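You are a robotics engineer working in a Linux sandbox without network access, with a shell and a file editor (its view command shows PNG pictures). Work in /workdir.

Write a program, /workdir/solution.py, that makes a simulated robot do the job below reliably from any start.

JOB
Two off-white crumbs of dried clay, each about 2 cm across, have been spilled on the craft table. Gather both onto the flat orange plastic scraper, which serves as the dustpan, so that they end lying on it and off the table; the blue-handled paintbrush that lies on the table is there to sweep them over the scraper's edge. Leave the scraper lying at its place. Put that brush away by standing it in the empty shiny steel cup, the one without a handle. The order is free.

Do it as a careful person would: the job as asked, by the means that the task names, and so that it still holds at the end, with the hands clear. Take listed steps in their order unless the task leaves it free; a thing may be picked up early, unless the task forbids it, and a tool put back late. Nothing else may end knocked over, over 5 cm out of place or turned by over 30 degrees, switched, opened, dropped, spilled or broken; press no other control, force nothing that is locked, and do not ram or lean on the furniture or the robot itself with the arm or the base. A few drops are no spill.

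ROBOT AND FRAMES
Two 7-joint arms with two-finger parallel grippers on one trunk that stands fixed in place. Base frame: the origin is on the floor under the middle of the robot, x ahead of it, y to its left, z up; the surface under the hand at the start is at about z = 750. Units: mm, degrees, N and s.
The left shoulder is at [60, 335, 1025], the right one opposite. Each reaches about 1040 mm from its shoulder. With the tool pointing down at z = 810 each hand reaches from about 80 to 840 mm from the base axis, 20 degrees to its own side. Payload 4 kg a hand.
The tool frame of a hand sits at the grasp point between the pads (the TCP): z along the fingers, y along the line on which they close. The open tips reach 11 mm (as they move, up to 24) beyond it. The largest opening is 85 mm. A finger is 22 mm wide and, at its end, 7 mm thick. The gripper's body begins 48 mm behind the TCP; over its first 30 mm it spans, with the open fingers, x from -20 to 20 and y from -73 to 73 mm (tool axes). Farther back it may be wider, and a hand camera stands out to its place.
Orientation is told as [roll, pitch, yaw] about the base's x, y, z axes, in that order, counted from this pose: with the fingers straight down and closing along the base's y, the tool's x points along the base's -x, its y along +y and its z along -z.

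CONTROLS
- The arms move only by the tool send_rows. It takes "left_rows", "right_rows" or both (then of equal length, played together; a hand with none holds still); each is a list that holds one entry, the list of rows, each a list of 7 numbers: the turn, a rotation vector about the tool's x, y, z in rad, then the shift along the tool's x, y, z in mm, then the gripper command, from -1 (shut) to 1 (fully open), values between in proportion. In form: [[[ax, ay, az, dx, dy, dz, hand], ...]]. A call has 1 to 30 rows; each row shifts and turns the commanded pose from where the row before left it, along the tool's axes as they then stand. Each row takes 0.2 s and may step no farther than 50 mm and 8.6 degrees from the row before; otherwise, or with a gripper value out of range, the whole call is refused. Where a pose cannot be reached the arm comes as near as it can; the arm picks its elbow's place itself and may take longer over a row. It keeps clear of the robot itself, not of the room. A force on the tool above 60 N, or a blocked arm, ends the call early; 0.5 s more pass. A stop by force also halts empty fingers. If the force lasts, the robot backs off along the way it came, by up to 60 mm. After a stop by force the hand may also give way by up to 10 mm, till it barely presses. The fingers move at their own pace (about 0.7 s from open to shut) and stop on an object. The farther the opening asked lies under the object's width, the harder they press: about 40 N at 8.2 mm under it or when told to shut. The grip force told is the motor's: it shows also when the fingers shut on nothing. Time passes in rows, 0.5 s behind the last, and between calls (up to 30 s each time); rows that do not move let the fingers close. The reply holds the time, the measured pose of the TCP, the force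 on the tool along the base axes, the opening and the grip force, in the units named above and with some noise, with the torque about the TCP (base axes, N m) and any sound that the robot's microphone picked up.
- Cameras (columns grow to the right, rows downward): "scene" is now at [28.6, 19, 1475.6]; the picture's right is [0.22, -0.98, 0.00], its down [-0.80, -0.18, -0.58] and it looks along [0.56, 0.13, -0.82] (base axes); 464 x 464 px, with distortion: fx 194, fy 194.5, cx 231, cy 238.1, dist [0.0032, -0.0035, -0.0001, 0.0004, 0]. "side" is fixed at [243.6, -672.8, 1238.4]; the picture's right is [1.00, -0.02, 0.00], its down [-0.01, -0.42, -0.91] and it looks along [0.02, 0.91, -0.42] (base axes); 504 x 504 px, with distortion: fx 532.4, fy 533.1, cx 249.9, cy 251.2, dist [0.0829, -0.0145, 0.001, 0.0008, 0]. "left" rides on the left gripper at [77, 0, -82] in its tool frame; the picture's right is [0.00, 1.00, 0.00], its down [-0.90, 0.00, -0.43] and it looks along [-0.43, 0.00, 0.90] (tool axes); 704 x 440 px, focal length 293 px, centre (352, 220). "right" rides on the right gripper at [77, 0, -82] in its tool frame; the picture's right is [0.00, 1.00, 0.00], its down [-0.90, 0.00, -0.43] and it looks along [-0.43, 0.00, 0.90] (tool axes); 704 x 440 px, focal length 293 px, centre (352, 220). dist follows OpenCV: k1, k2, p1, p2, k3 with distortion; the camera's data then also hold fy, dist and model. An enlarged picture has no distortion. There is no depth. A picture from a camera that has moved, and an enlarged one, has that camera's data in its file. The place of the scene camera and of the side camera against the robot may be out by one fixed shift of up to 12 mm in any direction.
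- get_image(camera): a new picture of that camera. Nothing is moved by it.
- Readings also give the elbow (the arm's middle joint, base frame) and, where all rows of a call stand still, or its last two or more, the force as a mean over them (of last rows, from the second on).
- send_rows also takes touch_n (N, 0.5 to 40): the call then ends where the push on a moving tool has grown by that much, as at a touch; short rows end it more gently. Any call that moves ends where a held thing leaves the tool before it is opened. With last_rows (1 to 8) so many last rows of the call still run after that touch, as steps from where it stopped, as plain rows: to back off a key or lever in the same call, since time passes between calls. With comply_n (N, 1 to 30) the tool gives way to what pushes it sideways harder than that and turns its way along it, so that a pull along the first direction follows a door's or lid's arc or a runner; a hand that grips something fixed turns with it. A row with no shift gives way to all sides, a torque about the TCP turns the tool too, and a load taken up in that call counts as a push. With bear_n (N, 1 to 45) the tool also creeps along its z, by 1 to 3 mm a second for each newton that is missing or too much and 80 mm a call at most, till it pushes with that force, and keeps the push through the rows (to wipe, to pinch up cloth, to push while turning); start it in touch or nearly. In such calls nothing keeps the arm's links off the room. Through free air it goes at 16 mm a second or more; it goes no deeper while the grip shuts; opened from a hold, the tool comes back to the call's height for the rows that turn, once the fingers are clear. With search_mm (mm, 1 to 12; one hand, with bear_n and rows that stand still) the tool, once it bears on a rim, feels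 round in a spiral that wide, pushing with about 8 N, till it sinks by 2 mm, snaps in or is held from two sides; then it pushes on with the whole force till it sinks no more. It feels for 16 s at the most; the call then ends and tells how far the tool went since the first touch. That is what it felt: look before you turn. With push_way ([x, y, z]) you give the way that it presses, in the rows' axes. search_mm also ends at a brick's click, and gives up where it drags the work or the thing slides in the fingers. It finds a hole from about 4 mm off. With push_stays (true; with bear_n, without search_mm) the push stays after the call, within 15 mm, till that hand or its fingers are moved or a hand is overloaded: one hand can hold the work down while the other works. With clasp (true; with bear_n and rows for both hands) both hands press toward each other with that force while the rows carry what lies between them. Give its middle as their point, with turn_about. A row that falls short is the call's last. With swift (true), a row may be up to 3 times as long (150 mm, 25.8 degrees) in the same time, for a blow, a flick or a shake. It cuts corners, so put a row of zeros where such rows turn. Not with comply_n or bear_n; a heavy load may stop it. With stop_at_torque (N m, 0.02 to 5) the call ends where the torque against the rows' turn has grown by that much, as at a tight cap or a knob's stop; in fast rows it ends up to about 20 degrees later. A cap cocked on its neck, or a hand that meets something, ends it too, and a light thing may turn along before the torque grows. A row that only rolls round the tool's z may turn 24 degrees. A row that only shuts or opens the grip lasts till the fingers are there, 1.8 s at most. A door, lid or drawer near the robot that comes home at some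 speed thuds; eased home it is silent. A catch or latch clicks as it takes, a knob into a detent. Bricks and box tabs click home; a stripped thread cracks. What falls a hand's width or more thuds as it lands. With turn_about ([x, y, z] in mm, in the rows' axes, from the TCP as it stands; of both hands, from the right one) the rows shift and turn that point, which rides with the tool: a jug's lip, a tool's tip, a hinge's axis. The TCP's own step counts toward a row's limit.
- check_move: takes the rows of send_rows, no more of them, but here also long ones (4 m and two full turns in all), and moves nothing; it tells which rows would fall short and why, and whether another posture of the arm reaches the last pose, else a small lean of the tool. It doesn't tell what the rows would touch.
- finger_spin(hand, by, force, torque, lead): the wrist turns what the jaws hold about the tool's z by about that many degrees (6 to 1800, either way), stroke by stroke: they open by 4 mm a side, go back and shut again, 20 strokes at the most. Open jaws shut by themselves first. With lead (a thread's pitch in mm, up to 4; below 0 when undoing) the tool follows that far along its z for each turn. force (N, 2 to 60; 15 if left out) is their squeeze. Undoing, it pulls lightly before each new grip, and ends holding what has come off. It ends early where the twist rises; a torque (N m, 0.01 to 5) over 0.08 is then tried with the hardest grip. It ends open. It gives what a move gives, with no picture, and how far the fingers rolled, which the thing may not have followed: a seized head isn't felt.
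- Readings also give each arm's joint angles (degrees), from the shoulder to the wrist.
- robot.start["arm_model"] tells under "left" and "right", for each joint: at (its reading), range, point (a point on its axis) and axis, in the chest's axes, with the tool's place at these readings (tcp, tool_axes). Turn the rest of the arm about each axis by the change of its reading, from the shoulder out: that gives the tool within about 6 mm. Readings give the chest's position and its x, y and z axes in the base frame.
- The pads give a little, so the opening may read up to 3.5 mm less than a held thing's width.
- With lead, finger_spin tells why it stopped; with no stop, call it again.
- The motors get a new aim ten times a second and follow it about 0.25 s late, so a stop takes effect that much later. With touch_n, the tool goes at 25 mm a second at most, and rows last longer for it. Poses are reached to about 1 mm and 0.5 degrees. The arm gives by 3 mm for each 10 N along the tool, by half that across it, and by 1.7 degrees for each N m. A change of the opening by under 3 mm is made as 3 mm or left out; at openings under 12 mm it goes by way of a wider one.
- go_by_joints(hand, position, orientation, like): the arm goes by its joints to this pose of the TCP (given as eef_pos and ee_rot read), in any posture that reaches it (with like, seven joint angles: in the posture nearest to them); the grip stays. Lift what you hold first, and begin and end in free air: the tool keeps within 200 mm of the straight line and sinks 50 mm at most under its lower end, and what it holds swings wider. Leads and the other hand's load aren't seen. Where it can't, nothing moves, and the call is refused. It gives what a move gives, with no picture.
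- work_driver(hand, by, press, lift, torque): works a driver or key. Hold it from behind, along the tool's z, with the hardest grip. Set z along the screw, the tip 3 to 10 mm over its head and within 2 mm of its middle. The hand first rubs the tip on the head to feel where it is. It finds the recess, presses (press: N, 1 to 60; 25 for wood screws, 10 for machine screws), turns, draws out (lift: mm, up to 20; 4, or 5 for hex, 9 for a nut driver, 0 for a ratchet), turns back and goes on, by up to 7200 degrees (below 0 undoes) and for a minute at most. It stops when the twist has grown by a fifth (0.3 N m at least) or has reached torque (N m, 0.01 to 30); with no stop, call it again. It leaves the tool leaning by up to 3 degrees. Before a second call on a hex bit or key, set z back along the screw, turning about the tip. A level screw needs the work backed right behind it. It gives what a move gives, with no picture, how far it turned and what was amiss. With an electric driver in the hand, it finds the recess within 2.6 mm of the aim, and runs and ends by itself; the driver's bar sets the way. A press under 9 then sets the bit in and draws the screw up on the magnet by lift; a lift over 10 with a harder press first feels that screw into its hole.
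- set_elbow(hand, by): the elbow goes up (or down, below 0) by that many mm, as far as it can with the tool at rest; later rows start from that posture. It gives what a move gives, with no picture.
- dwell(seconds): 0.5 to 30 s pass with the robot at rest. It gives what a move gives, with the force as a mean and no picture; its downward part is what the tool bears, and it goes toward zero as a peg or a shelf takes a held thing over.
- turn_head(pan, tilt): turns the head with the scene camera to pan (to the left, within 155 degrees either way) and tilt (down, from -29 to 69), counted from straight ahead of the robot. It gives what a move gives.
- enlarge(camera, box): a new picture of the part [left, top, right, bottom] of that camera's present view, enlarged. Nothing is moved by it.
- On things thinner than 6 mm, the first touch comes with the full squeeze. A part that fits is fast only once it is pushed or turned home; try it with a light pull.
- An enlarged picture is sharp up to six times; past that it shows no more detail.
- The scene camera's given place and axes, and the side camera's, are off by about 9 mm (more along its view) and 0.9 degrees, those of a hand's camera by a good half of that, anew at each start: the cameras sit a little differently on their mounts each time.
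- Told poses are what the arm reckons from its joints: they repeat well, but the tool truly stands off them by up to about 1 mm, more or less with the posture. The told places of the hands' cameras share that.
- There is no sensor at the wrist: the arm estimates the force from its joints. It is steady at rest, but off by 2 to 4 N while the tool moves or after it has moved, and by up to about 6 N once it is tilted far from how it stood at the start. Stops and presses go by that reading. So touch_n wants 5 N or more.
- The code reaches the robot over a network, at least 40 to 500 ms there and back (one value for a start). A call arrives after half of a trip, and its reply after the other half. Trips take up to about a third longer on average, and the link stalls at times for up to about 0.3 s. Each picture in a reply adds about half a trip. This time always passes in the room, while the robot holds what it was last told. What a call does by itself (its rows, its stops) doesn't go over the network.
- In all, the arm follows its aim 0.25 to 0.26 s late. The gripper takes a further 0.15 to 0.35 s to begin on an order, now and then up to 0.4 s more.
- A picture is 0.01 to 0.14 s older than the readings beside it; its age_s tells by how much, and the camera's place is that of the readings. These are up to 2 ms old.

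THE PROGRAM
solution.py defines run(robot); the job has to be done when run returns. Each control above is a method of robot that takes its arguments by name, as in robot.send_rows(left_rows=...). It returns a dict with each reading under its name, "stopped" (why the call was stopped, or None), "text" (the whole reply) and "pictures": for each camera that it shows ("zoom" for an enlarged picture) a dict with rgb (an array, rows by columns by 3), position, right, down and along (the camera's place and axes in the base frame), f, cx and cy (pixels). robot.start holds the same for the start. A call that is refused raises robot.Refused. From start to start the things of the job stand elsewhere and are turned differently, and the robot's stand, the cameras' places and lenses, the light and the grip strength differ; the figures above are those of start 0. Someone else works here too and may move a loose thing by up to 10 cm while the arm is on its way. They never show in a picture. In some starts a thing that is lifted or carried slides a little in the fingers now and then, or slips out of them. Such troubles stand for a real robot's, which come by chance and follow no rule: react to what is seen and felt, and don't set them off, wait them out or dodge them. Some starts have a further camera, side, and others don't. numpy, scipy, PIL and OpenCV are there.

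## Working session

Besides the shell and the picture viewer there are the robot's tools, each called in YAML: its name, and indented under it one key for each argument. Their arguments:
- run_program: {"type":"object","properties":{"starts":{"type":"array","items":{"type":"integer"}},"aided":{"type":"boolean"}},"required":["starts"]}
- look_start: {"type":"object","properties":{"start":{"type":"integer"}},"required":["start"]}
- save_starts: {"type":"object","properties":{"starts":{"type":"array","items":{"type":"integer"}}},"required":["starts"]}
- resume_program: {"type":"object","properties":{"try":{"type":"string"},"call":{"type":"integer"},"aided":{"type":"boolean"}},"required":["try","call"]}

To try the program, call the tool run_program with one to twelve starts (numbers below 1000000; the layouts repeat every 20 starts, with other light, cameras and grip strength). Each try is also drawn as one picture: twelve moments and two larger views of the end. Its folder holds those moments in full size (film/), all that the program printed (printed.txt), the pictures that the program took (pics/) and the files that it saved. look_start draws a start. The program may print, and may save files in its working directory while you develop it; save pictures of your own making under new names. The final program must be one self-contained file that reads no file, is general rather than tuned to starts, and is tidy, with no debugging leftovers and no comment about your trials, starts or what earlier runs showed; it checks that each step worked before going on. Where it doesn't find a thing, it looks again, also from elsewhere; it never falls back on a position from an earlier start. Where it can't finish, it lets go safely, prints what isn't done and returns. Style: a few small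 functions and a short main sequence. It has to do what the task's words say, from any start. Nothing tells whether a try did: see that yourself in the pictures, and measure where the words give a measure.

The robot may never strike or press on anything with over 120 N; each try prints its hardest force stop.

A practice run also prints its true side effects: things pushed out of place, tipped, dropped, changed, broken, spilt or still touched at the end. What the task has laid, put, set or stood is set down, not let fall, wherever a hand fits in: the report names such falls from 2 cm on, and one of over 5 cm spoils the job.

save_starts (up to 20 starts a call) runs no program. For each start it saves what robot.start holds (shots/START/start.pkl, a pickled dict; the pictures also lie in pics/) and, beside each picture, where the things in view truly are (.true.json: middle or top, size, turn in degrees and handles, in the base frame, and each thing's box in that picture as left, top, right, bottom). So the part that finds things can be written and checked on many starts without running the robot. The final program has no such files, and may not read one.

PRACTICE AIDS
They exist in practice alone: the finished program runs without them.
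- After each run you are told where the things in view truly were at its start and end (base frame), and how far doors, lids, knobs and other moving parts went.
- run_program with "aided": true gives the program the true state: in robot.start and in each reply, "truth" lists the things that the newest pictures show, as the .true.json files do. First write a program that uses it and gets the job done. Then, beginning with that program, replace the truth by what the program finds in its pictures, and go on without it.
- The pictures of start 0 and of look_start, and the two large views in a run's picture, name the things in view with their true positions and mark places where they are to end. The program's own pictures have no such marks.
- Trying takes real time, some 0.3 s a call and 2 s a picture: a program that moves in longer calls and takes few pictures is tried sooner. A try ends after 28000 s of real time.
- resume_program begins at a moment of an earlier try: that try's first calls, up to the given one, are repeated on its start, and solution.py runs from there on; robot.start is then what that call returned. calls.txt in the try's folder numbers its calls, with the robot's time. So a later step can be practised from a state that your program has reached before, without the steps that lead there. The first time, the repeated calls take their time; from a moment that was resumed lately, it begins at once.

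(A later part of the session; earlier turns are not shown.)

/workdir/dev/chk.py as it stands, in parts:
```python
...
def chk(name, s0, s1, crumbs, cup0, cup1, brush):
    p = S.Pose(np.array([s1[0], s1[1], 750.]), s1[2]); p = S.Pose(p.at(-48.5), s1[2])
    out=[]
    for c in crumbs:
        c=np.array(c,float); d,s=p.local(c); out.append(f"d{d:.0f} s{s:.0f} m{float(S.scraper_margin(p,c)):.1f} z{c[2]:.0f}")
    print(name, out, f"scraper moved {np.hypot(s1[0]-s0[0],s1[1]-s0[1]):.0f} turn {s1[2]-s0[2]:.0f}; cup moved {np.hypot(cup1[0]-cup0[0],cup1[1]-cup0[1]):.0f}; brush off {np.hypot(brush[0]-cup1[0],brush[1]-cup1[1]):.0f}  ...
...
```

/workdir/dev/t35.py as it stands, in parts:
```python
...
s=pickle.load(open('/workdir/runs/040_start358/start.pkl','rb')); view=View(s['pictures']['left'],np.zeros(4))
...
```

run_program:
  starts: [61200,74321,18502,93643,27764,305885,44906,852027,11148,66269,730390,29411]

```text
start 61200: the program ran to its end; ended at 301 s after 203 calls; force stops 0; side effects: none; picture: runs/056_start61200/film.png
truly, at the start (base frame, mm): blue paintbrush middle [463.0, 31.0, 754.0], turned -80.0 degrees; clay crumb middle [350.0, 45.0, 757.0], turned -141.0 degrees; orange plastic scraper middle [351.0, -142.0, 751.0], turned 57.0 degrees; clay crumb middle [344.0, 93.0, 756.0], turned -99.0 degrees; steel tool cup middle [475.0, 196.0, 795.0], turned -116.0 degrees
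truly, at the end (base frame, mm): blue paintbrush middle [459.0, 224.0, 837.0], turned 119.0 degrees; clay crumb middle [354.0, -143.0, 759.0], turned 76.0 degrees; orange plastic scraper middle [355.0, -141.0, 751.0], turned 56.0 degrees; clay crumb middle [336.0, -166.0, 758.0], turned 82.0 degrees; steel tool cup middle [475.0, 196.0, 795.0], turned -116.0 degrees; pink needle tool middle [350.0, 649.0, 753.0], turned 90.0 degrees; clear clay press plate middle [568.0, 625.0, 767.0], turned 98.0 degrees; grey work tile middle [600.0, -600.0, 753.0], turned 85.0 degrees; patterned mug middle [570.0, 463.0, 797.0], turned 150.0 degrees; unpainted puppy figurine middle [638.0, -450.0, 776.0], turned 100.0 degrees; thick wire coil middle [692.0, 682.0, 755.0], turned 90.0 degrees; sealed white clay pack middle [682.0, 519.0, 757.0]
truly, parts that move: long-nose pliers handle turns from 0 (shut) to 14 (open) degrees: -0 at the start, -0 to -0 on the way, -0 at the end

start 74321: the program ran to its end; ended at 357 s after 245 calls; force stops 0; side effects: none; picture: runs/056_start74321/film.png
truly, at the start (base frame, mm): blue paintbrush middle [482.0, -94.0, 754.0], turned 81.0 degrees; clay crumb middle [327.0, 32.0, 757.0], turned -106.0 degrees; orange plastic scraper middle [317.0, -197.0, 751.0], turned 87.0 degrees; clay crumb middle [376.0, -63.0, 756.0], turned 173.0 degrees; steel tool cup middle [509.0, 185.0, 795.0], turned 128.0 degrees; peach clay ball middle [662.0, 210.0, 765.0]; patterned mug middle [570.0, 363.0, 797.0], turned 150.0 degrees; small wire coil middle [664.0, 208.0, 755.0], turned 90.0 degrees; crumpled tissue middle [682.0, 76.0, 760.0]; white clay disc middle [698.0, 133.0, 754.0]; red clay punch middle [678.0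, 266.0, 763.0], turned 90.0 degrees; yellow clay punch middle [673.0, 278.0, 763.0], turned 90.0 degrees; small clear box middle [675.0, 272.0, 759.0], turned 125.0 degrees; clay berry pot middle [663.0, -328.0, 775.0], turned 170.0 degrees
truly, at the end (base frame, mm): blue paintbrush middle [493.0, 214.0, 837.0], turned 120.0 degrees; clay crumb middle [310.0, -226.0, 759.0], turned 132.0 degrees; orange plastic scraper middle [318.0, -196.0, 751.0], turned 89.0 degrees; clay crumb middle [318.0, -208.0, 758.0], turned 128.0 degrees; steel tool cup middle [508.0, 186.0, 795.0], turned 129.0 degrees; pink needle tool middle [350.0, 549.0, 753.0], turned 90.0 degrees; clear clay press plate middle [568.0, 525.0, 767.0], turned 98.0 degrees; grey work tile middle [600.0, -700.0, 753.0], turned 85.0 degrees; unpainted puppy figurine middle [638.0, -550.0, 776.0], turned 100.0 degrees; white paint tube middle [590.0, 798.0, 751.0], turned 85.0 degrees; sky blue paint tube middle [629.0, 798.0, 751.0], turned 85.0 degrees; patterned mug middle [570.0, 363.0, 797.0], turned 150.0 degrees; thick wire coil middle [692.0, 582.0, 755.0], turned 90.0 degrees
truly, parts that move: long-nose pliers handle turns from 0 (shut) to 14 (open) degrees: -0 at the start, -0 to -0 on the way, -0 at the end

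start 18502: the program ran to its end; ended at 311 s after 224 calls; force stops 0; side effects: none; picture: runs/056_start18502/film.png
truly, at the start (base frame, mm): blue paintbrush middle [576.0, 43.0, 754.0], turned 101.0 degrees; clay crumb middle [309.0, 91.0, 757.0], turned 108.0 degrees; orange plastic scraper middle [380.0, -281.0, 751.0], turned -41.0 degrees; clay crumb middle [351.0, 143.0, 756.0], turned -150.0 degrees; steel tool cup middle [505.0, 199.0, 795.0], turned -3.0 degrees; clay berry pot middle [663.0, -228.0, 775.0], turned 170.0 degrees; checked drying tray middle [660.0, -240.0, 754.0], turned 90.0 degrees; clay pebble pot middle [669.0, -284.0, 775.0], turned 130.0 degrees; black saucepan middle [805.0, -21.0, 817.0], turned -36.0 degrees; white tile middle [738.0, 22.0, 755.0], turned 93.0 degrees; patterned mug middle [570.0, 463.0, 797.0], turned 150.0 degrees; peach clay ball middle [662.0, 310.0, 765.0]
truly, at the end (base frame, mm): blue paintbrush middle [510.0, 219.0, 825.0], turned 75.0 degrees; clay crumb middle [377.0, -280.0, 759.0], turned 8.0 degrees; orange plastic scraper middle [381.0, -281.0, 751.0], turned -41.0 degrees; clay crumb middle [355.0, -262.0, 758.0], turned -162.0 degrees; steel tool cup middle [505.0, 199.0, 795.0], turned -3.0 degrees; pink needle tool middle [350.0, 649.0, 753.0], turned 90.0 degrees; clear clay press plate middle [568.0, 625.0, 767.0], turned 98.0 degrees; grey work tile middle [600.0, -600.0, 753.0], turned 85.0 degrees; patterned mug middle [570.0, 463.0, 797.0], turned 150.0 degrees; unpainted puppy figurine middle [638.0, -450.0, 776.0], turned 100.0 degrees; thick wire coil middle [692.0, 682.0, 755.0], turned 90.0 degrees
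truly, parts that move: long-nose pliers handle turns from 0 (shut) to 14 (open) degrees: -0 at the start, -0 to -0 on the way, -0 at the end; spray button slides from 0 (shut) to 4 (open) mm: -0 at the start, -0 to -0 on the way, -0 at the end

start 93643: the program ran to its end; ended at 350 s after 239 calls; force stops 0; side effects: none; picture: runs/056_start93643/film.png
truly, at the start (base frame, mm): blue paintbrush middle [361.0, 157.0, 754.0], turned 102.0 degrees; clay crumb middle [402.0, -7.0, 757.0], turned -130.0 degrees; orange plastic scraper middle [351.0, -318.0, 751.0], turned 134.0 degrees; clay crumb middle [523.0, -52.0, 756.0], turned 60.0 degrees; steel tool cup middle [462.0, 167.0, 795.0], turned -9.0 degrees; peach clay ball middle [612.0, 211.0, 765.0]; small wire coil middle [614.0, 208.0, 755.0], turned 90.0 degrees; crumpled tissue middle [632.0, 76.0, 760.0]; patterned mug middle [520.0, 364.0, 797.0], turned 150.0 degrees; white clay disc middle [648.0, 133.0, 754.0]; red clay punch middle [627.0, 266.0, 763.0], turned 90.0 degrees; yellow clay punch middle [622.0, 278.0, 763.0], turned 90.0 degrees; small clear box middle [625.0, 272.0, 759.0], turned 125.0 degrees; clay berry pot middle [613.0, -328.0, 775.0], turned 170.0 degrees; checked drying tray middle [610.0, -340.0, 754.0], turned 90.0 degrees; short pink modelling tool middle [694.0, 212.0, 754.0], turned 96.0 degrees
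truly, at the end (base frame, mm): blue paintbrush middle [451.0, 185.0, 825.0], turned 120.0 degrees; clay crumb middle [373.0, -339.0, 759.0], turned 172.0 degrees; orange plastic scraper middle [353.0, -317.0, 751.0], turned 134.0 degrees; clay crumb middle [356.0, -325.0, 758.0], turned 18.0 degrees; steel tool cup middle [462.0, 167.0, 795.0], turned -9.0 degrees; pink needle tool middle [300.0, 549.0, 753.0], turned 90.0 degrees; clear clay press plate middle [518.0, 525.0, 767.0], turned 98.0 degrees; grey work tile middle [550.0, -700.0, 753.0], turned 85.0 degrees; unpainted puppy figurine middle [588.0, -550.0, 776.0], turned 100.0 degrees; white paint tube middle [540.0, 798.0, 751.0], turned 85.0 degrees; sky blue paint tube middle [579.0, 798.0, 751.0], turned 85.0 degrees; thick wire coil middle [642.0, 582.0, 755.0], turned 90.0 degrees; patterned mug middle [520.0, 364.0, 797.0], turned 150.0 degrees; cobalt paint tube middle [617.0, 798.0, 751.0], turned 85.0 degrees; clay flower pot middle [625.0, -440.0, 775.0], turned 90.0 degrees; lemon paint tube middle [540.0, 921.0, 751.0], turned 85.0 degrees
truly, parts that move: long-nose pliers handle turns from 0 (shut) to 14 (open) degrees: -0 at the start, -0 to -0 on the way, -0 at the end

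start 27764: the program ran to its end; ended at 394 s after 255 calls; force stops 0; side effects: none; picture: runs/056_start27764/film.png
truly, at the start (base frame, mm): blue paintbrush middle [577.0, 6.0, 754.0], turned 70.0 degrees; clay crumb middle [314.0, 57.0, 757.0], turned 78.0 degrees; orange plastic scraper middle [436.0, -269.0, 751.0], turned 164.0 degrees; clay crumb middle [423.0, -140.0, 756.0], turned -125.0 degrees; steel tool cup middle [494.0, 225.0, 795.0], turned 20.0 degrees; crumpled tissue middle [682.0, 176.0, 760.0]; clay berry pot middle [663.0, -228.0, 775.0], turned 170.0 degrees; peach clay ball middle [662.0, 310.0, 765.0]; clay pebble pot middle [669.0, -284.0, 775.0], turned 130.0 degrees; small wire coil middle [664.0, 308.0, 755.0], turned 90.0 degrees; white clay disc middle [698.0, 233.0, 754.0]; checked drying tray middle [660.0, -240.0, 754.0], turned 90.0 degrees; patterned mug middle [570.0, 463.0, 797.0], turned 150.0 degrees; clay flower pot middle [675.0, -340.0, 775.0], turned 90.0 degrees
truly, at the end (base frame, mm): blue paintbrush middle [483.0, 243.0, 825.0], turned 121.0 degrees; clay crumb middle [474.0, -276.0, 760.0], turned 67.0 degrees; orange plastic scraper middle [434.0, -269.0, 751.0], turned 165.0 degrees; clay crumb middle [443.0, -271.0, 759.0], turned -112.0 degrees; steel tool cup middle [494.0, 225.0, 795.0], turned 20.0 degrees; pink needle tool middle [350.0, 649.0, 753.0], turned 90.0 degrees; clear clay press plate middle [568.0, 625.0, 767.0], turned 98.0 degrees; grey work tile middle [600.0, -600.0, 753.0], turned 85.0 degrees; patterned mug middle [570.0, 463.0, 797.0], turned 150.0 degrees; unpainted puppy figurine middle [638.0, -450.0, 776.0], turned 100.0 degrees; thick wire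 coil middle [692.0, 682.0, 755.0], turned 90.0 degrees; sealed white clay pack middle [682.0, 519.0, 757.0]
truly, parts that move: long-nose pliers handle turns from 0 (shut) to 14 (open) degrees: -0 at the start, -0 to -0 on the way, -0 at the end

start 305885: the program ran to its end; ended at 349 s after 235 calls; force stops 0; side effects: none; picture: runs/056_start305885/film.png
truly, at the start (base frame, mm): blue paintbrush middle [279.0, 219.0, 754.0], turned 120.0 degrees; clay crumb middle [392.0, 72.0, 757.0], turned -134.0 degrees; orange plastic scraper middle [344.0, -42.0, 751.0], turned 161.0 degrees; clay crumb middle [297.0, -143.0, 756.0], turned -104.0 degrees; steel tool cup middle [415.0, 193.0, 795.0], turned 90.0 degrees; clay berry pot middle [613.0, -228.0, 775.0], turned 170.0 degrees; checked drying tray middle [610.0, -240.0, 754.0], turned 90.0 degrees; clay pebble pot middle [619.0, -284.0, 775.0], turned 130.0 degrees; peach clay ball middle [612.0, 310.0, 765.0]; patterned mug middle [520.0, 463.0, 797.0], turned 150.0 degrees; crumpled tissue middle [632.0, 176.0, 760.0]; small wire coil middle [614.0, 308.0, 755.0], turned 90.0 degrees; white clay disc middle [648.0, 233.0, 754.0]; black saucepan middle [755.0, -21.0, 817.0], turned -36.0 degrees; clay flower pot middle [625.0, -340.0, 775.0], turned 90.0 degrees; red clay punch middle [628.0, 366.0, 763.0], turned 90.0 degrees
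truly, at the end (base frame, mm): blue paintbrush middle [392.0, 215.0, 837.0], turned 135.0 degrees; clay crumb middle [347.0, -40.0, 759.0], turned -116.0 degrees; orange plastic scraper middle [345.0, -42.0, 751.0], turned 162.0 degrees; clay crumb middle [372.0, -56.0, 758.0], turned -125.0 degrees; steel tool cup middle [415.0, 193.0, 795.0], turned 90.0 degrees; pink needle tool middle [300.0, 649.0, 753.0], turned 90.0 degrees; clear clay press plate middle [518.0, 625.0, 767.0], turned 98.0 degrees; grey work tile middle [550.0, -600.0, 753.0], turned 85.0 degrees; patterned mug middle [520.0, 463.0, 797.0], turned 150.0 degrees; unpainted puppy figurine middle [588.0, -450.0, 776.0], turned 100.0 degrees; thick wire coil middle [642.0, 682.0, 755.0], turned 90.0 degrees; sealed white clay pack middle [632.0, 519.0, 757.0]; white paint tube middle [540.0, 898.0, 751.0], turned 85.0 degrees; sky blue paint tube middle [579.0, 898.0, 751.0], turned 85.0 degrees
truly, parts that move: long-nose pliers handle turns from 0 (shut) to 14 (open) degrees: -0 at the start, -0 to -0 on the way, -0 at the end

start 44906: the program ran to its end; ended at 332 s after 230 calls; force stops 0; side effects: none; picture: runs/056_start44906/film.png
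truly, at the start (base frame, mm): blue paintbrush middle [366.0, 219.0, 754.0], turned 97.0 degrees; clay crumb middle [238.0, 38.0, 757.0], turned 176.0 degrees; orange plastic scraper middle [278.0, -201.0, 751.0], turned -18.0 degrees; clay crumb middle [268.0, 128.0, 756.0], turned 148.0 degrees; steel tool cup middle [475.0, 248.0, 795.0], turned 131.0 degrees; patterned mug middle [520.0, 413.0, 797.0], turned 150.0 degrees; black saucepan middle [755.0, -71.0, 817.0], turned -36.0 degrees; yellow clay punch middle [623.0, 328.0, 763.0], turned 90.0 degrees; peach clay ball middle [612.0, 260.0, 765.0]; clay berry pot middle [613.0, -278.0, 775.0], turned 170.0 degrees; red clay punch middle [628.0, 316.0, 763.0], turned 90.0 degrees; small clear box middle [625.0, 322.0, 759.0], turned 125.0 degrees; small wire coil middle [614.0, 258.0, 755.0], turned 90.0 degrees; white tile middle [688.0, -28.0, 755.0], turned 93.0 degrees; checked drying tray middle [610.0, -290.0, 754.0], turned 90.0 degrees; sealed white clay pack middle [632.0, 469.0, 757.0]
truly, at the end (base frame, mm): blue paintbrush middle [481.0, 279.0, 837.0], turned 74.0 degrees; clay crumb middle [271.0, -199.0, 759.0], turned 43.0 degrees; orange plastic scraper middle [279.0, -202.0, 751.0], turned -18.0 degrees; clay crumb middle [249.0, -186.0, 758.0], turned 29.0 degrees; steel tool cup middle [475.0, 248.0, 795.0], turned 131.0 degrees; pink needle tool middle [300.0, 599.0, 753.0], turned 90.0 degrees; clear clay press plate middle [518.0, 575.0, 767.0], turned 98.0 degrees; grey work tile middle [550.0, -650.0, 753.0], turned 85.0 degrees; unpainted puppy figurine middle [588.0, -500.0, 776.0], turned 100.0 degrees; patterned mug middle [520.0, 413.0, 797.0], turned 150.0 degrees;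 thick wire coil middle [642.0, 632.0, 755.0], turned 90.0 degrees; sky blue paint tube middle [579.0, 848.0, 751.0], turned 85.0 degrees; sealed white clay pack middle [632.0, 469.0, 757.0]; cobalt paint tube middle [618.0, 848.0, 751.0], turned 85.0 degrees
truly, parts that move: long-nose pliers handle turns from 0 (shut) to 14 (open) degrees: -0 at the start, -0 to -0 on the way, -0 at the end; spray button slides from 0 (shut) to 4 (open) mm: -0 at the start, -0 to -0 on the way, -0 at the end

start 852027: the program ran to its end; ended at 315 s after 201 calls; force stops 0; side effects: none; picture: runs/056_start852027/film.png
truly, at the start (base frame, mm): blue paintbrush middle [599.0, -56.0, 754.0], turned 59.0 degrees; clay crumb middle [385.0, -56.0, 757.0], turned -112.0 degrees; orange plastic scraper middle [591.0, -246.0, 751.0], turned -78.0 degrees; clay crumb middle [346.0, 53.0, 756.0], turned -60.0 degrees; steel tool cup middle [555.0, 167.0, 795.0], turned 133.0 degrees; patterned mug middle [620.0, 413.0, 797.0], turned 150.0 degrees; clay berry pot middle [713.0, -278.0, 775.0], turned 170.0 degrees
truly, at the end (base frame, mm): blue paintbrush middle [567.0, 184.0, 825.0], turned 59.0 degrees; clay crumb middle [589.0, -243.0, 759.0], turned 129.0 degrees; orange plastic scraper middle [592.0, -247.0, 751.0], turned -77.0 degrees; clay crumb middle [579.0, -205.0, 759.0], turned -177.0 degrees; steel tool cup middle [555.0, 167.0, 795.0], turned 133.0 degrees; pink needle tool middle [400.0, 599.0, 753.0], turned 90.0 degrees; clear clay press plate middle [618.0, 575.0, 767.0], turned 98.0 degrees; grey work tile middle [650.0, -650.0, 753.0], turned 85.0 degrees; patterned mug middle [620.0, 413.0, 797.0], turned 150.0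 degrees; unpainted puppy figurine middle [688.0, -500.0, 776.0], turned 100.0 degrees
truly, parts that move: long-nose pliers handle turns from 0 (shut) to 14 (open) degrees: -0 at the start, -0 to -0 on the way, -0 at the end; spray button slides from 0 (shut) to 4 (open) mm: -0 at the start, -0 to -0 on the way, -0 at the end

start 11148: the program ran to its end; ended at 236 s after 152 calls; force stops 0; side effects: none; picture: runs/056_start11148/film.png
truly, at the start (base frame, mm): blue paintbrush middle [450.0, -129.0, 754.0], turned -103.0 degrees; clay crumb middle [298.0, -102.0, 757.0], turned -81.0 degrees; orange plastic scraper middle [310.0, 32.0, 751.0], turned 56.0 degrees; clay crumb middle [277.0, -56.0, 756.0], turned -54.0 degrees; steel tool cup middle [507.0, 177.0, 795.0], turned 26.0 degrees; crumpled tissue middle [682.0, 176.0, 760.0]; peach clay ball middle [662.0, 311.0, 765.0]; small wire coil middle [664.0, 308.0, 755.0], turned 90.0 degrees
truly, at the end (base frame, mm): blue paintbrush middle [496.0, 195.0, 825.0], turned 120.0 degrees; clay crumb middle [304.0, 14.0, 759.0], turned -54.0 degrees; orange plastic scraper middle [314.0, 39.0, 751.0], turned 54.0 degrees; clay crumb middle [310.0, 35.0, 758.0], turned -67.0 degrees; steel tool cup middle [507.0, 177.0, 795.0], turned 26.0 degrees; pink needle tool middle [350.0, 649.0, 753.0], turned 90.0 degrees; clear clay press plate middle [568.0, 625.0, 767.0], turned 98.0 degrees; grey work tile middle [600.0, -600.0, 753.0], turned 85.0 degrees; patterned mug middle [570.0, 464.0, 797.0], turned 150.0 degrees; unpainted puppy figurine middle [638.0, -450.0, 776.0], turned 100.0 degrees; thick wire coil middle [692.0, 682.0, 755.0], turned 90.0 degrees; sealed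 white clay pack middle [681.0, 520.0, 757.0]

start 66269: the program ran to its end; ended at 285 s after 172 calls; force stops 0; side effects: none; picture: runs/056_start66269/film.png
truly, at the start (base frame, mm): blue paintbrush middle [501.0, 82.0, 754.0], turned 118.0 degrees; clay crumb middle [559.0, -24.0, 757.0], turned 49.0 degrees; orange plastic scraper middle [344.0, 122.0, 751.0], turned 137.0 degrees; clay crumb middle [493.0, -54.0, 756.0], turned 172.0 degrees; steel tool cup middle [529.0, 253.0, 795.0], turned -117.0 degrees; patterned mug middle [570.0, 464.0, 797.0], turned 150.0 degrees; peach clay ball middle [662.0, 311.0, 765.0]; clay berry pot middle [663.0, -228.0, 775.0], turned 170.0 degrees; small wire coil middle [664.0, 308.0, 755.0], turned 90.0 degrees; yellow clay punch middle [672.0, 378.0, 763.0], turned 90.0 degrees; red clay punch middle [677.0, 367.0, 763.0], turned 90.0 degrees; checked drying tray middle [660.0, -240.0, 754.0], turned 90.0 degrees; clay pebble pot middle [669.0, -284.0, 775.0], turned 130.0 degrees; small clear box middle [675.0, 372.0, 759.0], turned 125.0 degrees; white clay disc middle [698.0, 233.0, 754.0]; crumpled tissue middle [682.0, 176.0, 760.0]
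truly, at the end (base frame, mm): blue paintbrush middle [521.0, 284.0, 837.0], turned 105.0 degrees; clay crumb middle [373.0, 106.0, 759.0], turned 15.0 degrees; orange plastic scraper middle [344.0, 123.0, 751.0], turned 137.0 degrees; clay crumb middle [349.0, 119.0, 758.0], turned -97.0 degrees; steel tool cup middle [529.0, 253.0, 795.0], turned -117.0 degrees; pink needle tool middle [350.0, 649.0, 753.0], turned 90.0 degrees; clear clay press plate middle [568.0, 625.0, 767.0], turned 98.0 degrees; grey work tile middle [600.0, -600.0, 753.0], turned 85.0 degrees; patterned mug middle [570.0, 464.0, 797.0], turned 150.0 degrees; unpainted puppy figurine middle [638.0, -450.0, 776.0], turned 100.0 degrees; thick wire coil middle [692.0, 682.0, 755.0], turned 90.0 degrees; sealed white clay pack middle [681.0, 520.0, 757.0]
truly, parts that move: long-nose pliers handle turns from 0 (shut) to 14 (open) degrees: -0 at the start, -0 to -0 on the way, -0 at the end

start 730390: the program ran to its end; ended at 409 s after 241 calls; force stops 0; side effects: none; picture: runs/056_start730390/film.png
truly, at the start (base frame, mm): blue paintbrush middle [432.0, -364.0, 754.0], turned -72.0 degrees; clay crumb middle [360.0, 106.0, 757.0], turned -122.0 degrees; orange plastic scraper middle [272.0, -129.0, 751.0], turned -104.0 degrees; clay crumb middle [288.0, -354.0, 756.0], turned -15.0 degrees; steel tool cup middle [488.0, 199.0, 795.0], turned -123.0 degrees; crumpled tissue middle [632.0, 76.0, 760.0]; peach clay ball middle [612.0, 211.0, 765.0]; small wire coil middle [614.0, 208.0, 755.0], turned 90.0 degrees; white clay disc middle [648.0, 133.0, 754.0]; patterned mug middle [520.0, 364.0, 797.0], turned 150.0 degrees; red clay punch middle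 [627.0, 266.0, 763.0], turned 90.0 degrees; yellow clay punch middle [622.0, 278.0, 763.0], turned 90.0 degrees; small clear box middle [625.0, 272.0, 759.0], turned 125.0 degrees; short pink modelling tool middle [694.0, 212.0, 754.0], turned 96.0 degrees; spray button middle [799.0, 159.0, 849.0], slid to -0.0 (shut 0.0, open 4.0); black saucepan middle [755.0, -121.0, 817.0], turned -36.0 degrees
truly, at the end (base frame, mm): blue paintbrush middle [494.0, 231.0, 837.0], turned 75.0 degrees; clay crumb middle [275.0, -122.0, 759.0], turned 111.0 degrees; orange plastic scraper middle [272.0, -130.0, 751.0], turned -104.0 degrees; clay crumb middle [283.0, -96.0, 758.0], turned -46.0 degrees; steel tool cup middle [488.0, 200.0, 795.0], turned -123.0 degrees; pink needle tool middle [300.0, 549.0, 753.0], turned 90.0 degrees; clear clay press plate middle [518.0, 525.0, 767.0], turned 98.0 degrees; grey work tile middle [550.0, -700.0, 753.0], turned 85.0 degrees; unpainted puppy figurine middle [588.0, -550.0, 776.0], turned 100.0 degrees; white paint tube middle [540.0, 798.0, 751.0], turned 85.0 degrees; sky blue paint tube middle [579.0, 798.0, 751.0], turned 85.0 degrees; thick wire coil middle [642.0, 582.0, 755.0], turned 90.0 degrees; patterned mug middle [520.0, 364.0, 797.0], turned 150.0 degrees; clay flower pot middle [625.0, -440.0, 775.0], turned 90.0 degrees; lemon paint tube middle [540.0, 921.0, 751.0], turned 85.0 degrees; yellow paint dish middle [695.0, -610.0, 756.0], turned 90.0 degrees
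truly, parts that move: spray button slides from 0 (shut) to 4 (open) mm: -0 at the start, -0 to -0 on the way, -0 at the end; long-nose pliers handle turns from 0 (shut) to 14 (open) degrees: -0 at the start, -0 to -0 on the way, -0 at the end

start 29411: the program ran to its end; ended at 326 s after 212 calls; force stops 0; side effects: none; picture: runs/056_start29411/film.png
truly, at the start (base frame, mm): blue paintbrush middle [323.0, 84.0, 754.0], turned 101.0 degrees; clay crumb middle [436.0, -118.0, 757.0], turned 171.0 degrees; orange plastic scraper middle [505.0, -215.0, 751.0], turned 3.0 degrees; clay crumb middle [481.0, -331.0, 756.0], turned 11.0 degrees; steel tool cup middle [552.0, 0.0, 795.0], turned 94.0 degrees; peach clay ball middle [662.0, 211.0, 765.0]; crumpled tissue middle [682.0, 76.0, 760.0]; patterned mug middle [570.0, 364.0, 797.0], turned 150.0 degrees; small wire coil middle [664.0, 208.0, 755.0], turned 90.0 degrees; white clay disc middle [698.0, 133.0, 754.0]; red clay punch middle [677.0, 267.0, 763.0], turned 90.0 degrees; yellow clay punch middle [672.0, 278.0, 763.0], turned 90.0 degrees; small clear box middle [675.0, 272.0, 759.0], turned 125.0 degrees
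truly, at the end (base frame, mm): blue paintbrush middle [567.0, 14.0, 825.0], turned 45.0 degrees; clay crumb middle [471.0, -212.0, 759.0], turned 68.0 degrees; orange plastic scraper middle [504.0, -216.0, 751.0], turned 4.0 degrees; clay crumb middle [496.0, -216.0, 758.0], turned -123.0 degrees; steel tool cup middle [552.0, 0.0, 795.0], turned 94.0 degrees; pink needle tool middle [350.0, 549.0, 753.0], turned 90.0 degrees; clear clay press plate middle [568.0, 525.0, 767.0], turned 98.0 degrees; grey work tile middle [600.0, -700.0, 753.0], turned 85.0 degrees; unpainted puppy figurine middle [638.0, -550.0, 776.0], turned 100.0 degrees; patterned mug middle [570.0, 364.0, 797.0], turned 150.0 degrees; thick wire coil middle [692.0, 582.0, 755.0], turned 90.0 degrees
truly, parts that move: long-nose pliers handle turns from 0 (shut) to 14 (open) degrees: -0 at the start, -0 to -0 on the way, -0 at the end; spray button slides from 0 (shut) to 4 (open) mm: -0 at the start, -0 to -0 on the way, -0 at the end
```

```bash
cd /workdir && cmp solution.py dev/final_055.py && echo same; ls; ls -d */ | head -100; cat dev/chk.py; cat dev/pm2.py
```

```text
same
__pycache__
dev
log.txt
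old
pics
runs
shots
solution.py
start0
__pycache__/
dev/
old/
pics/
runs/
shots/
start0/
import sys, numpy as np
sys.path.insert(0,'.')
import solution as S
def chk(name, s0, s1, crumbs, cup0, cup1, brush):
    p = S.Pose(np.array([s1[0], s1[1], 750.]), s1[2]); p = S.Pose(p.at(-48.5), s1[2])
    out=[]
    for c in crumbs:
        c=np.array(c,float); d,s=p.local(c); out.append(f"d{d:.0f} s{s:.0f} m{float(S.scraper_margin(p,c)):.1f} z{c[2]:.0f}")
    print(name, out, f"scraper moved {np.hypot(s1[0]-s0[0],s1[1]-s0[1]):.0f} turn {s1[2]-s0[2]:.0f}; cup moved {np.hypot(cup1[0]-cup0[0],cup1[1]-cup0[1]):.0f}; brush off {np.hypot(brush[0]-cup1[0],brush[1]-cup1[1]):.0f} z{brush[2]}")
if __name__=='__main__':
    chk(460,(351,-142,57),(354,-139,57),[(353,-143,759),(335,-163,758)],(475,196),(475,197),(465,215,825))
    chk(461,(318,-196,87),(319,-199,87),[(312,-232,759),(320,-207,758)],(509,185),(509,185),(496,202,825))
    chk(462,(380,-281,-41),(382,-282,-41),[(377,-276,759),(355,-262,758)],(505,199),(505,199),(496,168,837))
    chk(463,(351,-318,134),(352,-318,134),[(375,-339,759),(355,-325,758)],(462,167),(462,167),(451,185,825))
    chk(464,(436,-269,164),(437,-269,164),[(471,-270,759),(445,-269,758)],(494,225),(494,226),(482,243,825))
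    chk(465,(344,-42,161),(344,-42,162),[(377,-51,759),(351,-45,758)],(415,193),(415,193),(398,206,825))
    chk(466,(278,-201,-18),(278,-202,-18),[(273,-199,759),(240,-191,760)],(475,248),(475,248),(483,279,837))
    chk(467,(591,-246,-78),(594,-251,-78),[(594,-243,760),(583,-221,758)],(555,167),(555,167),(546,137,837))
    chk(468,(310,32,56),(314,38,54),[(297,13,759),(313,39,758)],(507,177),(507,177),(492,205,837))
    chk(469,(344,122,137),(344,122,137),[(370,106,759),(347,121,758)],(529,253),(529,253),(520,283,837))
    chk(470,(272,-129,-104),(272,-129,-104),[(275,-121,759),(285,-98,758)],(488,199),(488,199),(490,220,825))
    chk(471,(505,-215,3),(507,-216,3),[(501,-218,759),(469,-218,758)],(552,0),(553,-1),(567,-16,825))
import sys, glob, json, cv2, numpy as np
run = sys.argv[1]; ns=[int(x) for x in sys.argv[2:]]
out=[]
for n in ns:
    f=glob.glob(f'runs/{run}/pics/{n:03d}_*.png')[0]
    im=cv2.imread(f); j=json.load(open(f[:-3]+'json'))
    im=cv2.resize(im[60:300,230:490],None,fx=1.0,fy=1.0)
    cv2.putText(im,'%s'%(f.split('/')[-1][:5]),(3,12),0,.45,(255,0,0),1); out.append(im)
while len(out)%6: out.append(out[0]*0)
cv2.imwrite('dev/m1.png',np.vstack([np.hstack(out[i:i+6]) for i in range(0,len(out),6)]))
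```

```bash
cd /workdir && ls runs | tail -30; ls runs/$(ls runs | tail -1); for d in $(ls runs | grep ^056); do echo $d; wc -c runs/$d/printed.txt; done
```

```text
049_start31926
050_start31926
051_start31926
052_start31926
053_start31926
054_start31926
055_start272
055_start275
055_start31926
055_start327
055_start442
055_start451
055_start5513
055_start5514
055_start5516
055_start5517
055_start5518
055_start5519
056_start11148
056_start18502
056_start27764
056_start29411
056_start305885
056_start44906
056_start61200
056_start66269
056_start730390
056_start74321
056_start852027
056_start93643
calls.txt
film
film.png
pics
printed.txt
solution.py
056_start11148
0 runs/056_start11148/printed.txt
056_start18502
0 runs/056_start18502/printed.txt
056_start27764
0 runs/056_start27764/printed.txt
056_start29411
0 runs/056_start29411/printed.txt
056_start305885
0 runs/056_start305885/printed.txt
056_start44906
0 runs/056_start44906/printed.txt
056_start61200
0 runs/056_start61200/printed.txt
056_start66269
0 runs/056_start66269/printed.txt
056_start730390
0 runs/056_start730390/printed.txt
056_start74321
0 runs/056_start74321/printed.txt
056_start852027
0 runs/056_start852027/printed.txt
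056_start93643
0 runs/056_start93643/printed.txt
```

View /workdir/runs/056_start852027/film.png

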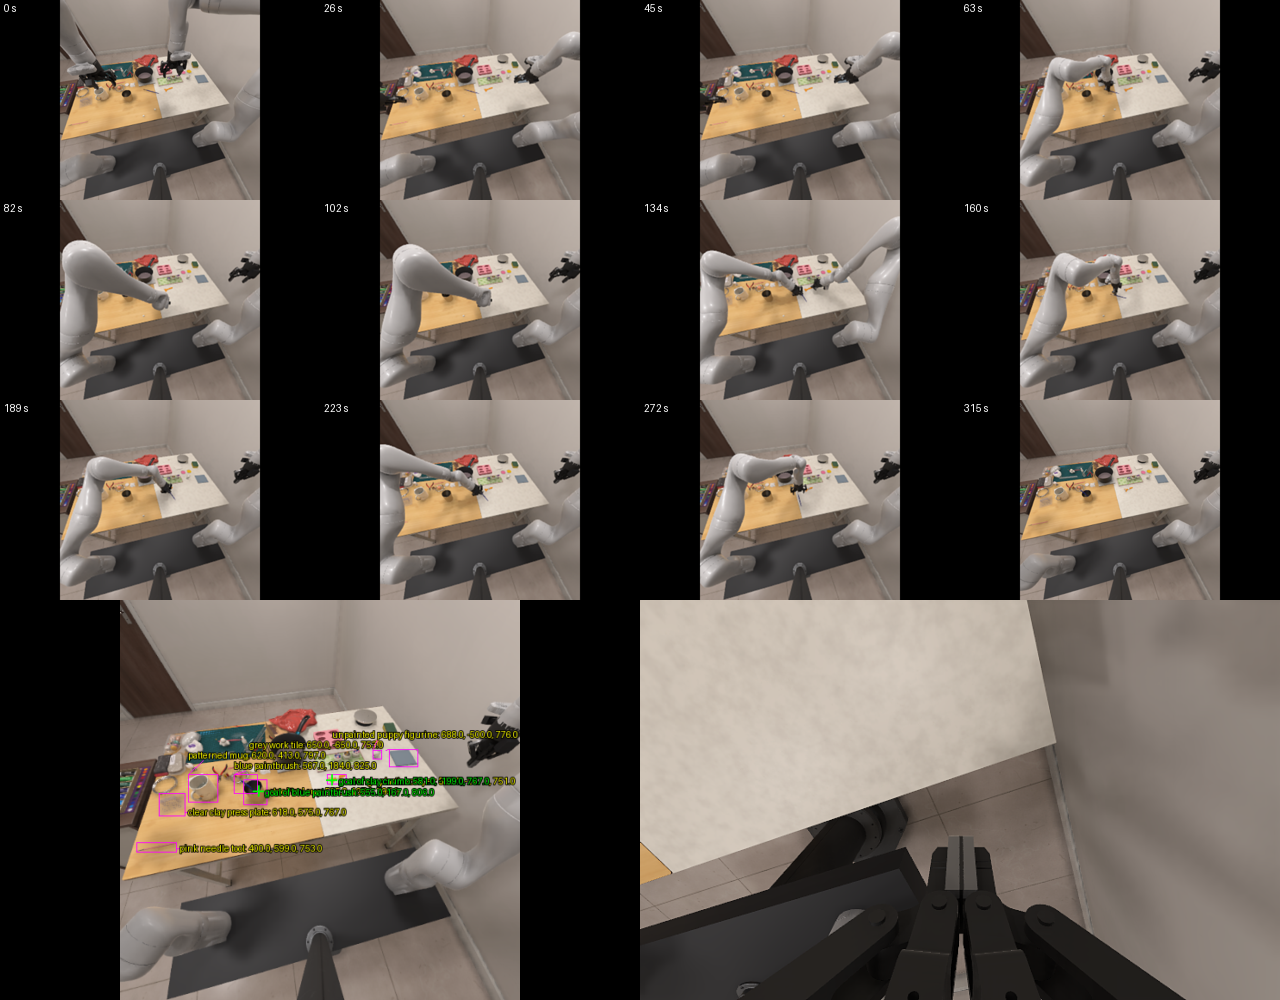

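View /workdir/runs/056_start27764/film.png

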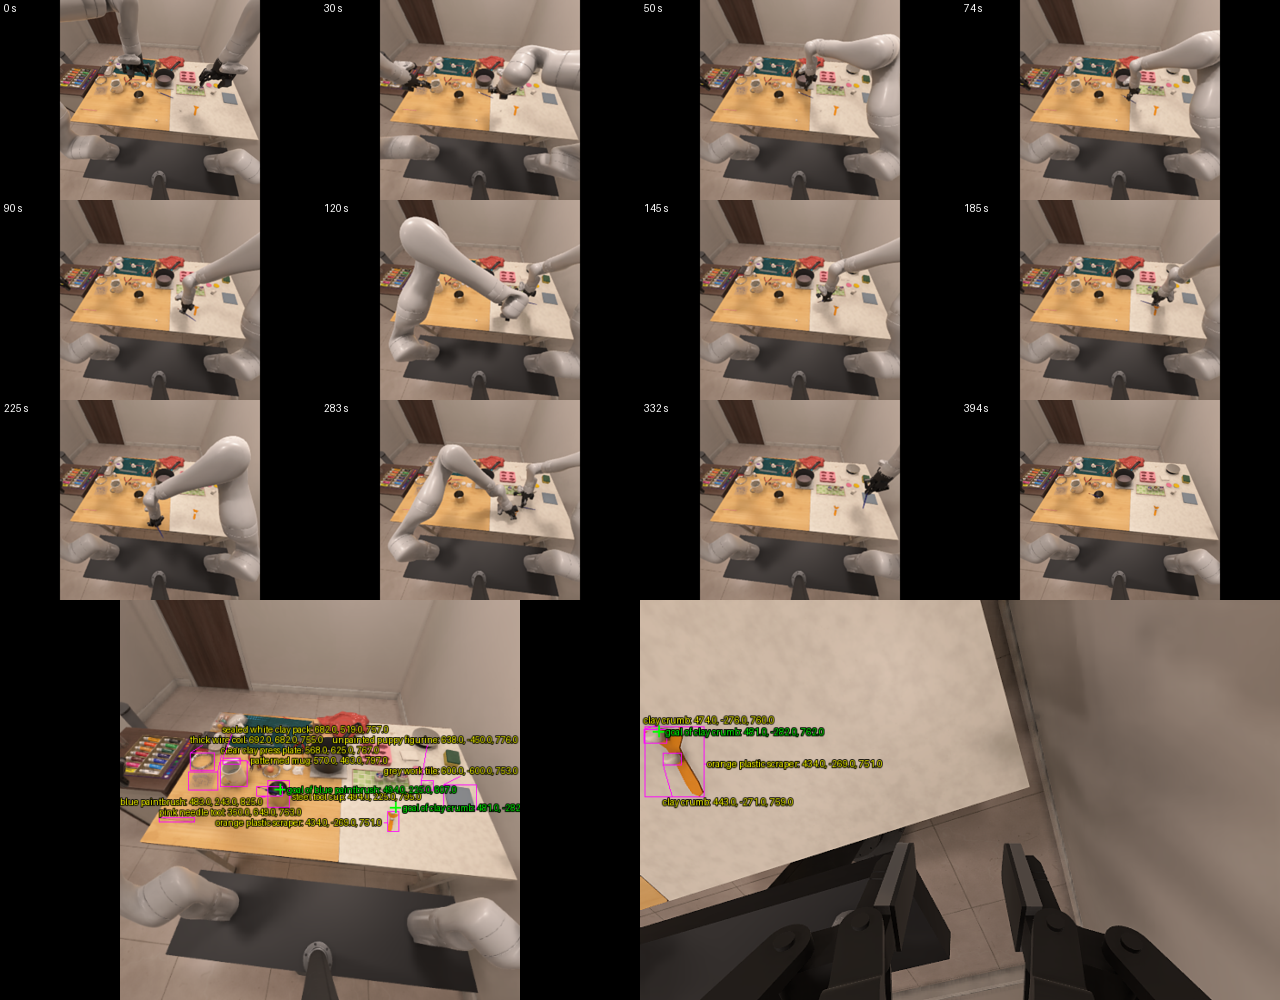

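```bash
cd /workdir && ls runs/056_start852027/pics | tail -20; ls runs/056_start852027/film; ls runs/056_start27764/pics | tail -20; tail -3 runs/056_start852027/calls.txt; for d in runs/056*; do echo $d $(tail -1 $d/calls.txt | cut -c1-100); done
```

```text
171_left.json
171_left.png
176_left.json
176_left.png
189_left.json
189_left.png
192_left.json
192_left.png
204_left.json
204_left.png
207_left.json
207_left.png
214_left.json
214_left.png
218_left.json
218_left.png
223_left.json
223_left.png
233_left.json
233_left.png
00_0s.png
01_26s.png
02_45s.png
03_63s.png
04_82s.png
05_102s.png
06_134s.png
07_160s.png
08_189s.png
09_223s.png
10_272s.png
11_315s.png
224_right.json
224_right.png
228_right.json
228_right.png
241_left.json
241_left.png
244_left.json
244_left.png
258_right.json
258_right.png
261_right.json
261_right.png
269_right.json
269_right.png
274_left.json
274_left.png
282_right.json
282_right.png
291_right.json
291_right.png
199 308.0 s send_rows
200 308.2 s get_image
201 315.2 s go_by_joints
runs/056_start11148 152 236.1 s go_by_joints
runs/056_start18502 224 310.7 s go_by_joints
runs/056_start27764 255 393.6 s go_by_joints
runs/056_start29411 212 325.6 s go_by_joints
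runs/056_start305885 235 349.4 s go_by_joints
runs/056_start44906 230 332.1 s go_by_joints
runs/056_start61200 203 301.1 s go_by_joints
runs/056_start66269 172 285.3 s go_by_joints
runs/056_start730390 241 408.9 s go_by_joints
runs/056_start74321 245 357.3 s go_by_joints
runs/056_start852027 201 315.2 s go_by_joints
runs/056_start93643 239 349.9 s go_by_joints
```

```bash
cd /workdir && ls runs/056_start852027/pics/*.png | xargs -n1 basename | tr '\n' ' '; echo; ls runs/056_start27764/pics/*.png | xargs -n1 basename | tr '\n' ' '; echo; tail -45 runs/056_start852027/calls.txt | tr '\n' ';'
python - <<'E'
import sys; sys.path.insert(0,'dev')
from chk import chk
chk(852027,(591,-246,-78),(592,-247,-77),[(589,-243,759),(579,-205,759)],(555,167),(555,167),(567,184,825))
chk(27764,(436,-269,164),(434,-269,165),[(474,-276,760),(443,-271,759)],(494,225),(494,225),(483,243,825))
E
```

```text
000_left.png 000_right.png 000_scene.png 000_side.png 005_right.png 007_right.png 010_right.png 013_left.png 015_left.png 018_left.png 025_left.png 028_left.png 037_left.png 041_left.png 047_left.png 051_left.png 055_left.png 061_left.png 065_left.png 068_left.png 074_left.png 078_left.png 081_left.png 086_left.png 099_left.png 112_left.png 115_left.png 123_left.png 127_left.png 132_left.png 135_left.png 141_left.png 144_left.png 150_left.png 153_left.png 159_left.png 162_left.png 167_left.png 171_left.png 176_left.png 189_left.png 192_left.png 204_left.png 207_left.png 214_left.png 218_left.png 223_left.png 233_left.png 
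000_left.png 000_right.png 000_scene.png 000_side.png 005_left.png 007_left.png 010_left.png 013_right.png 015_right.png 018_right.png 025_right.png 028_right.png 037_right.png 050_right.png 053_right.png 062_right.png 066_right.png 072_right.png 075_right.png 081_right.png 085_right.png 091_right.png 104_right.png 117_right.png 120_right.png 128_right.png 133_right.png 136_right.png 141_right.png 145_right.png 158_left.png 164_right.png 170_right.png 173_right.png 179_right.png 182_right.png 187_right.png 190_right.png 196_right.png 199_right.png 204_right.png 208_right.png 212_right.png 224_right.png 228_right.png 241_left.png 244_left.png 258_right.png 261_right.png 269_right.png 274_left.png 282_right.png 291_right.png 
157 247.7 s send_rows;158 257.6 s go_by_joints;159 257.8 s get_image;160 258.2 s check_move;161 260.5 s send_rows;162 260.7 s get_image;163 261.4 s check_move;164 262.6 s send_rows;165 264.1 s send_rows;166 266.9 s send_rows;167 267.9 s send_rows;168 269.2 s send_rows;169 270.5 s send_rows;170 272.0 s send_rows;171 272.2 s check_move;172 273.4 s send_rows;173 273.6 s get_image;174 273.9 s check_move;175 275.3 s send_rows;176 275.4 s get_image;177 277.3 s send_rows;178 279.0 s send_rows;179 281.8 s send_rows;180 282.8 s send_rows;181 284.3 s send_rows;182 285.6 s send_rows;183 285.8 s get_image;184 286.1 s check_move;185 288.9 s send_rows;186 289.1 s get_image;187 289.4 s check_move;188 291.7 s send_rows;189 292.0 s check_move;190 294.3 s send_rows;191 294.5 s get_image;192 297.1 s send_rows;193 299.0 s send_rows;194 300.6 s send_rows;195 302.3 s send_rows;196 304.0 s send_rows;197 306.5 s send_rows;198 306.7 s check_move;199 308.0 s send_rows;200 308.2 s get_image;201 315.2 s go_by_joints;852027 ['d44 s-2 m5.4 z759', 'd5 s-3 m4.7 z759'] scraper moved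 1 turn 1; cup moved 0; brush off 21 z825
27764 ['d8 s-4 m8.1 z760', 'd39 s-0 m6.9 z759'] scraper moved 2 turn 1; cup moved 0; brush off 21 z825
```

```bash
cd /workdir && python - <<'E'
import cv2, numpy as np
fs=['runs/056_start852027/pics/%s.png'%n for n in ['159_left','162_left','167_left','171_left','176_left','189_left']]+['runs/056_start27764/pics/%s.png'%n for n in ['196_right','199_right','204_right','208_right','212_right','224_right']]
out=[]
for f in fs:
    im=cv2.imread(f)[40:320,200:520].copy()
    cv2.putText(im,f.split('/')[-1][:8],(3,12),0,.45,(255,0,0),1); out.append(im)
cv2.imwrite('dev/m1.png',np.vstack([np.hstack(out[i:i+4]) for i in range(0,len(out),4)]))
E
```

```text
(no output)
```

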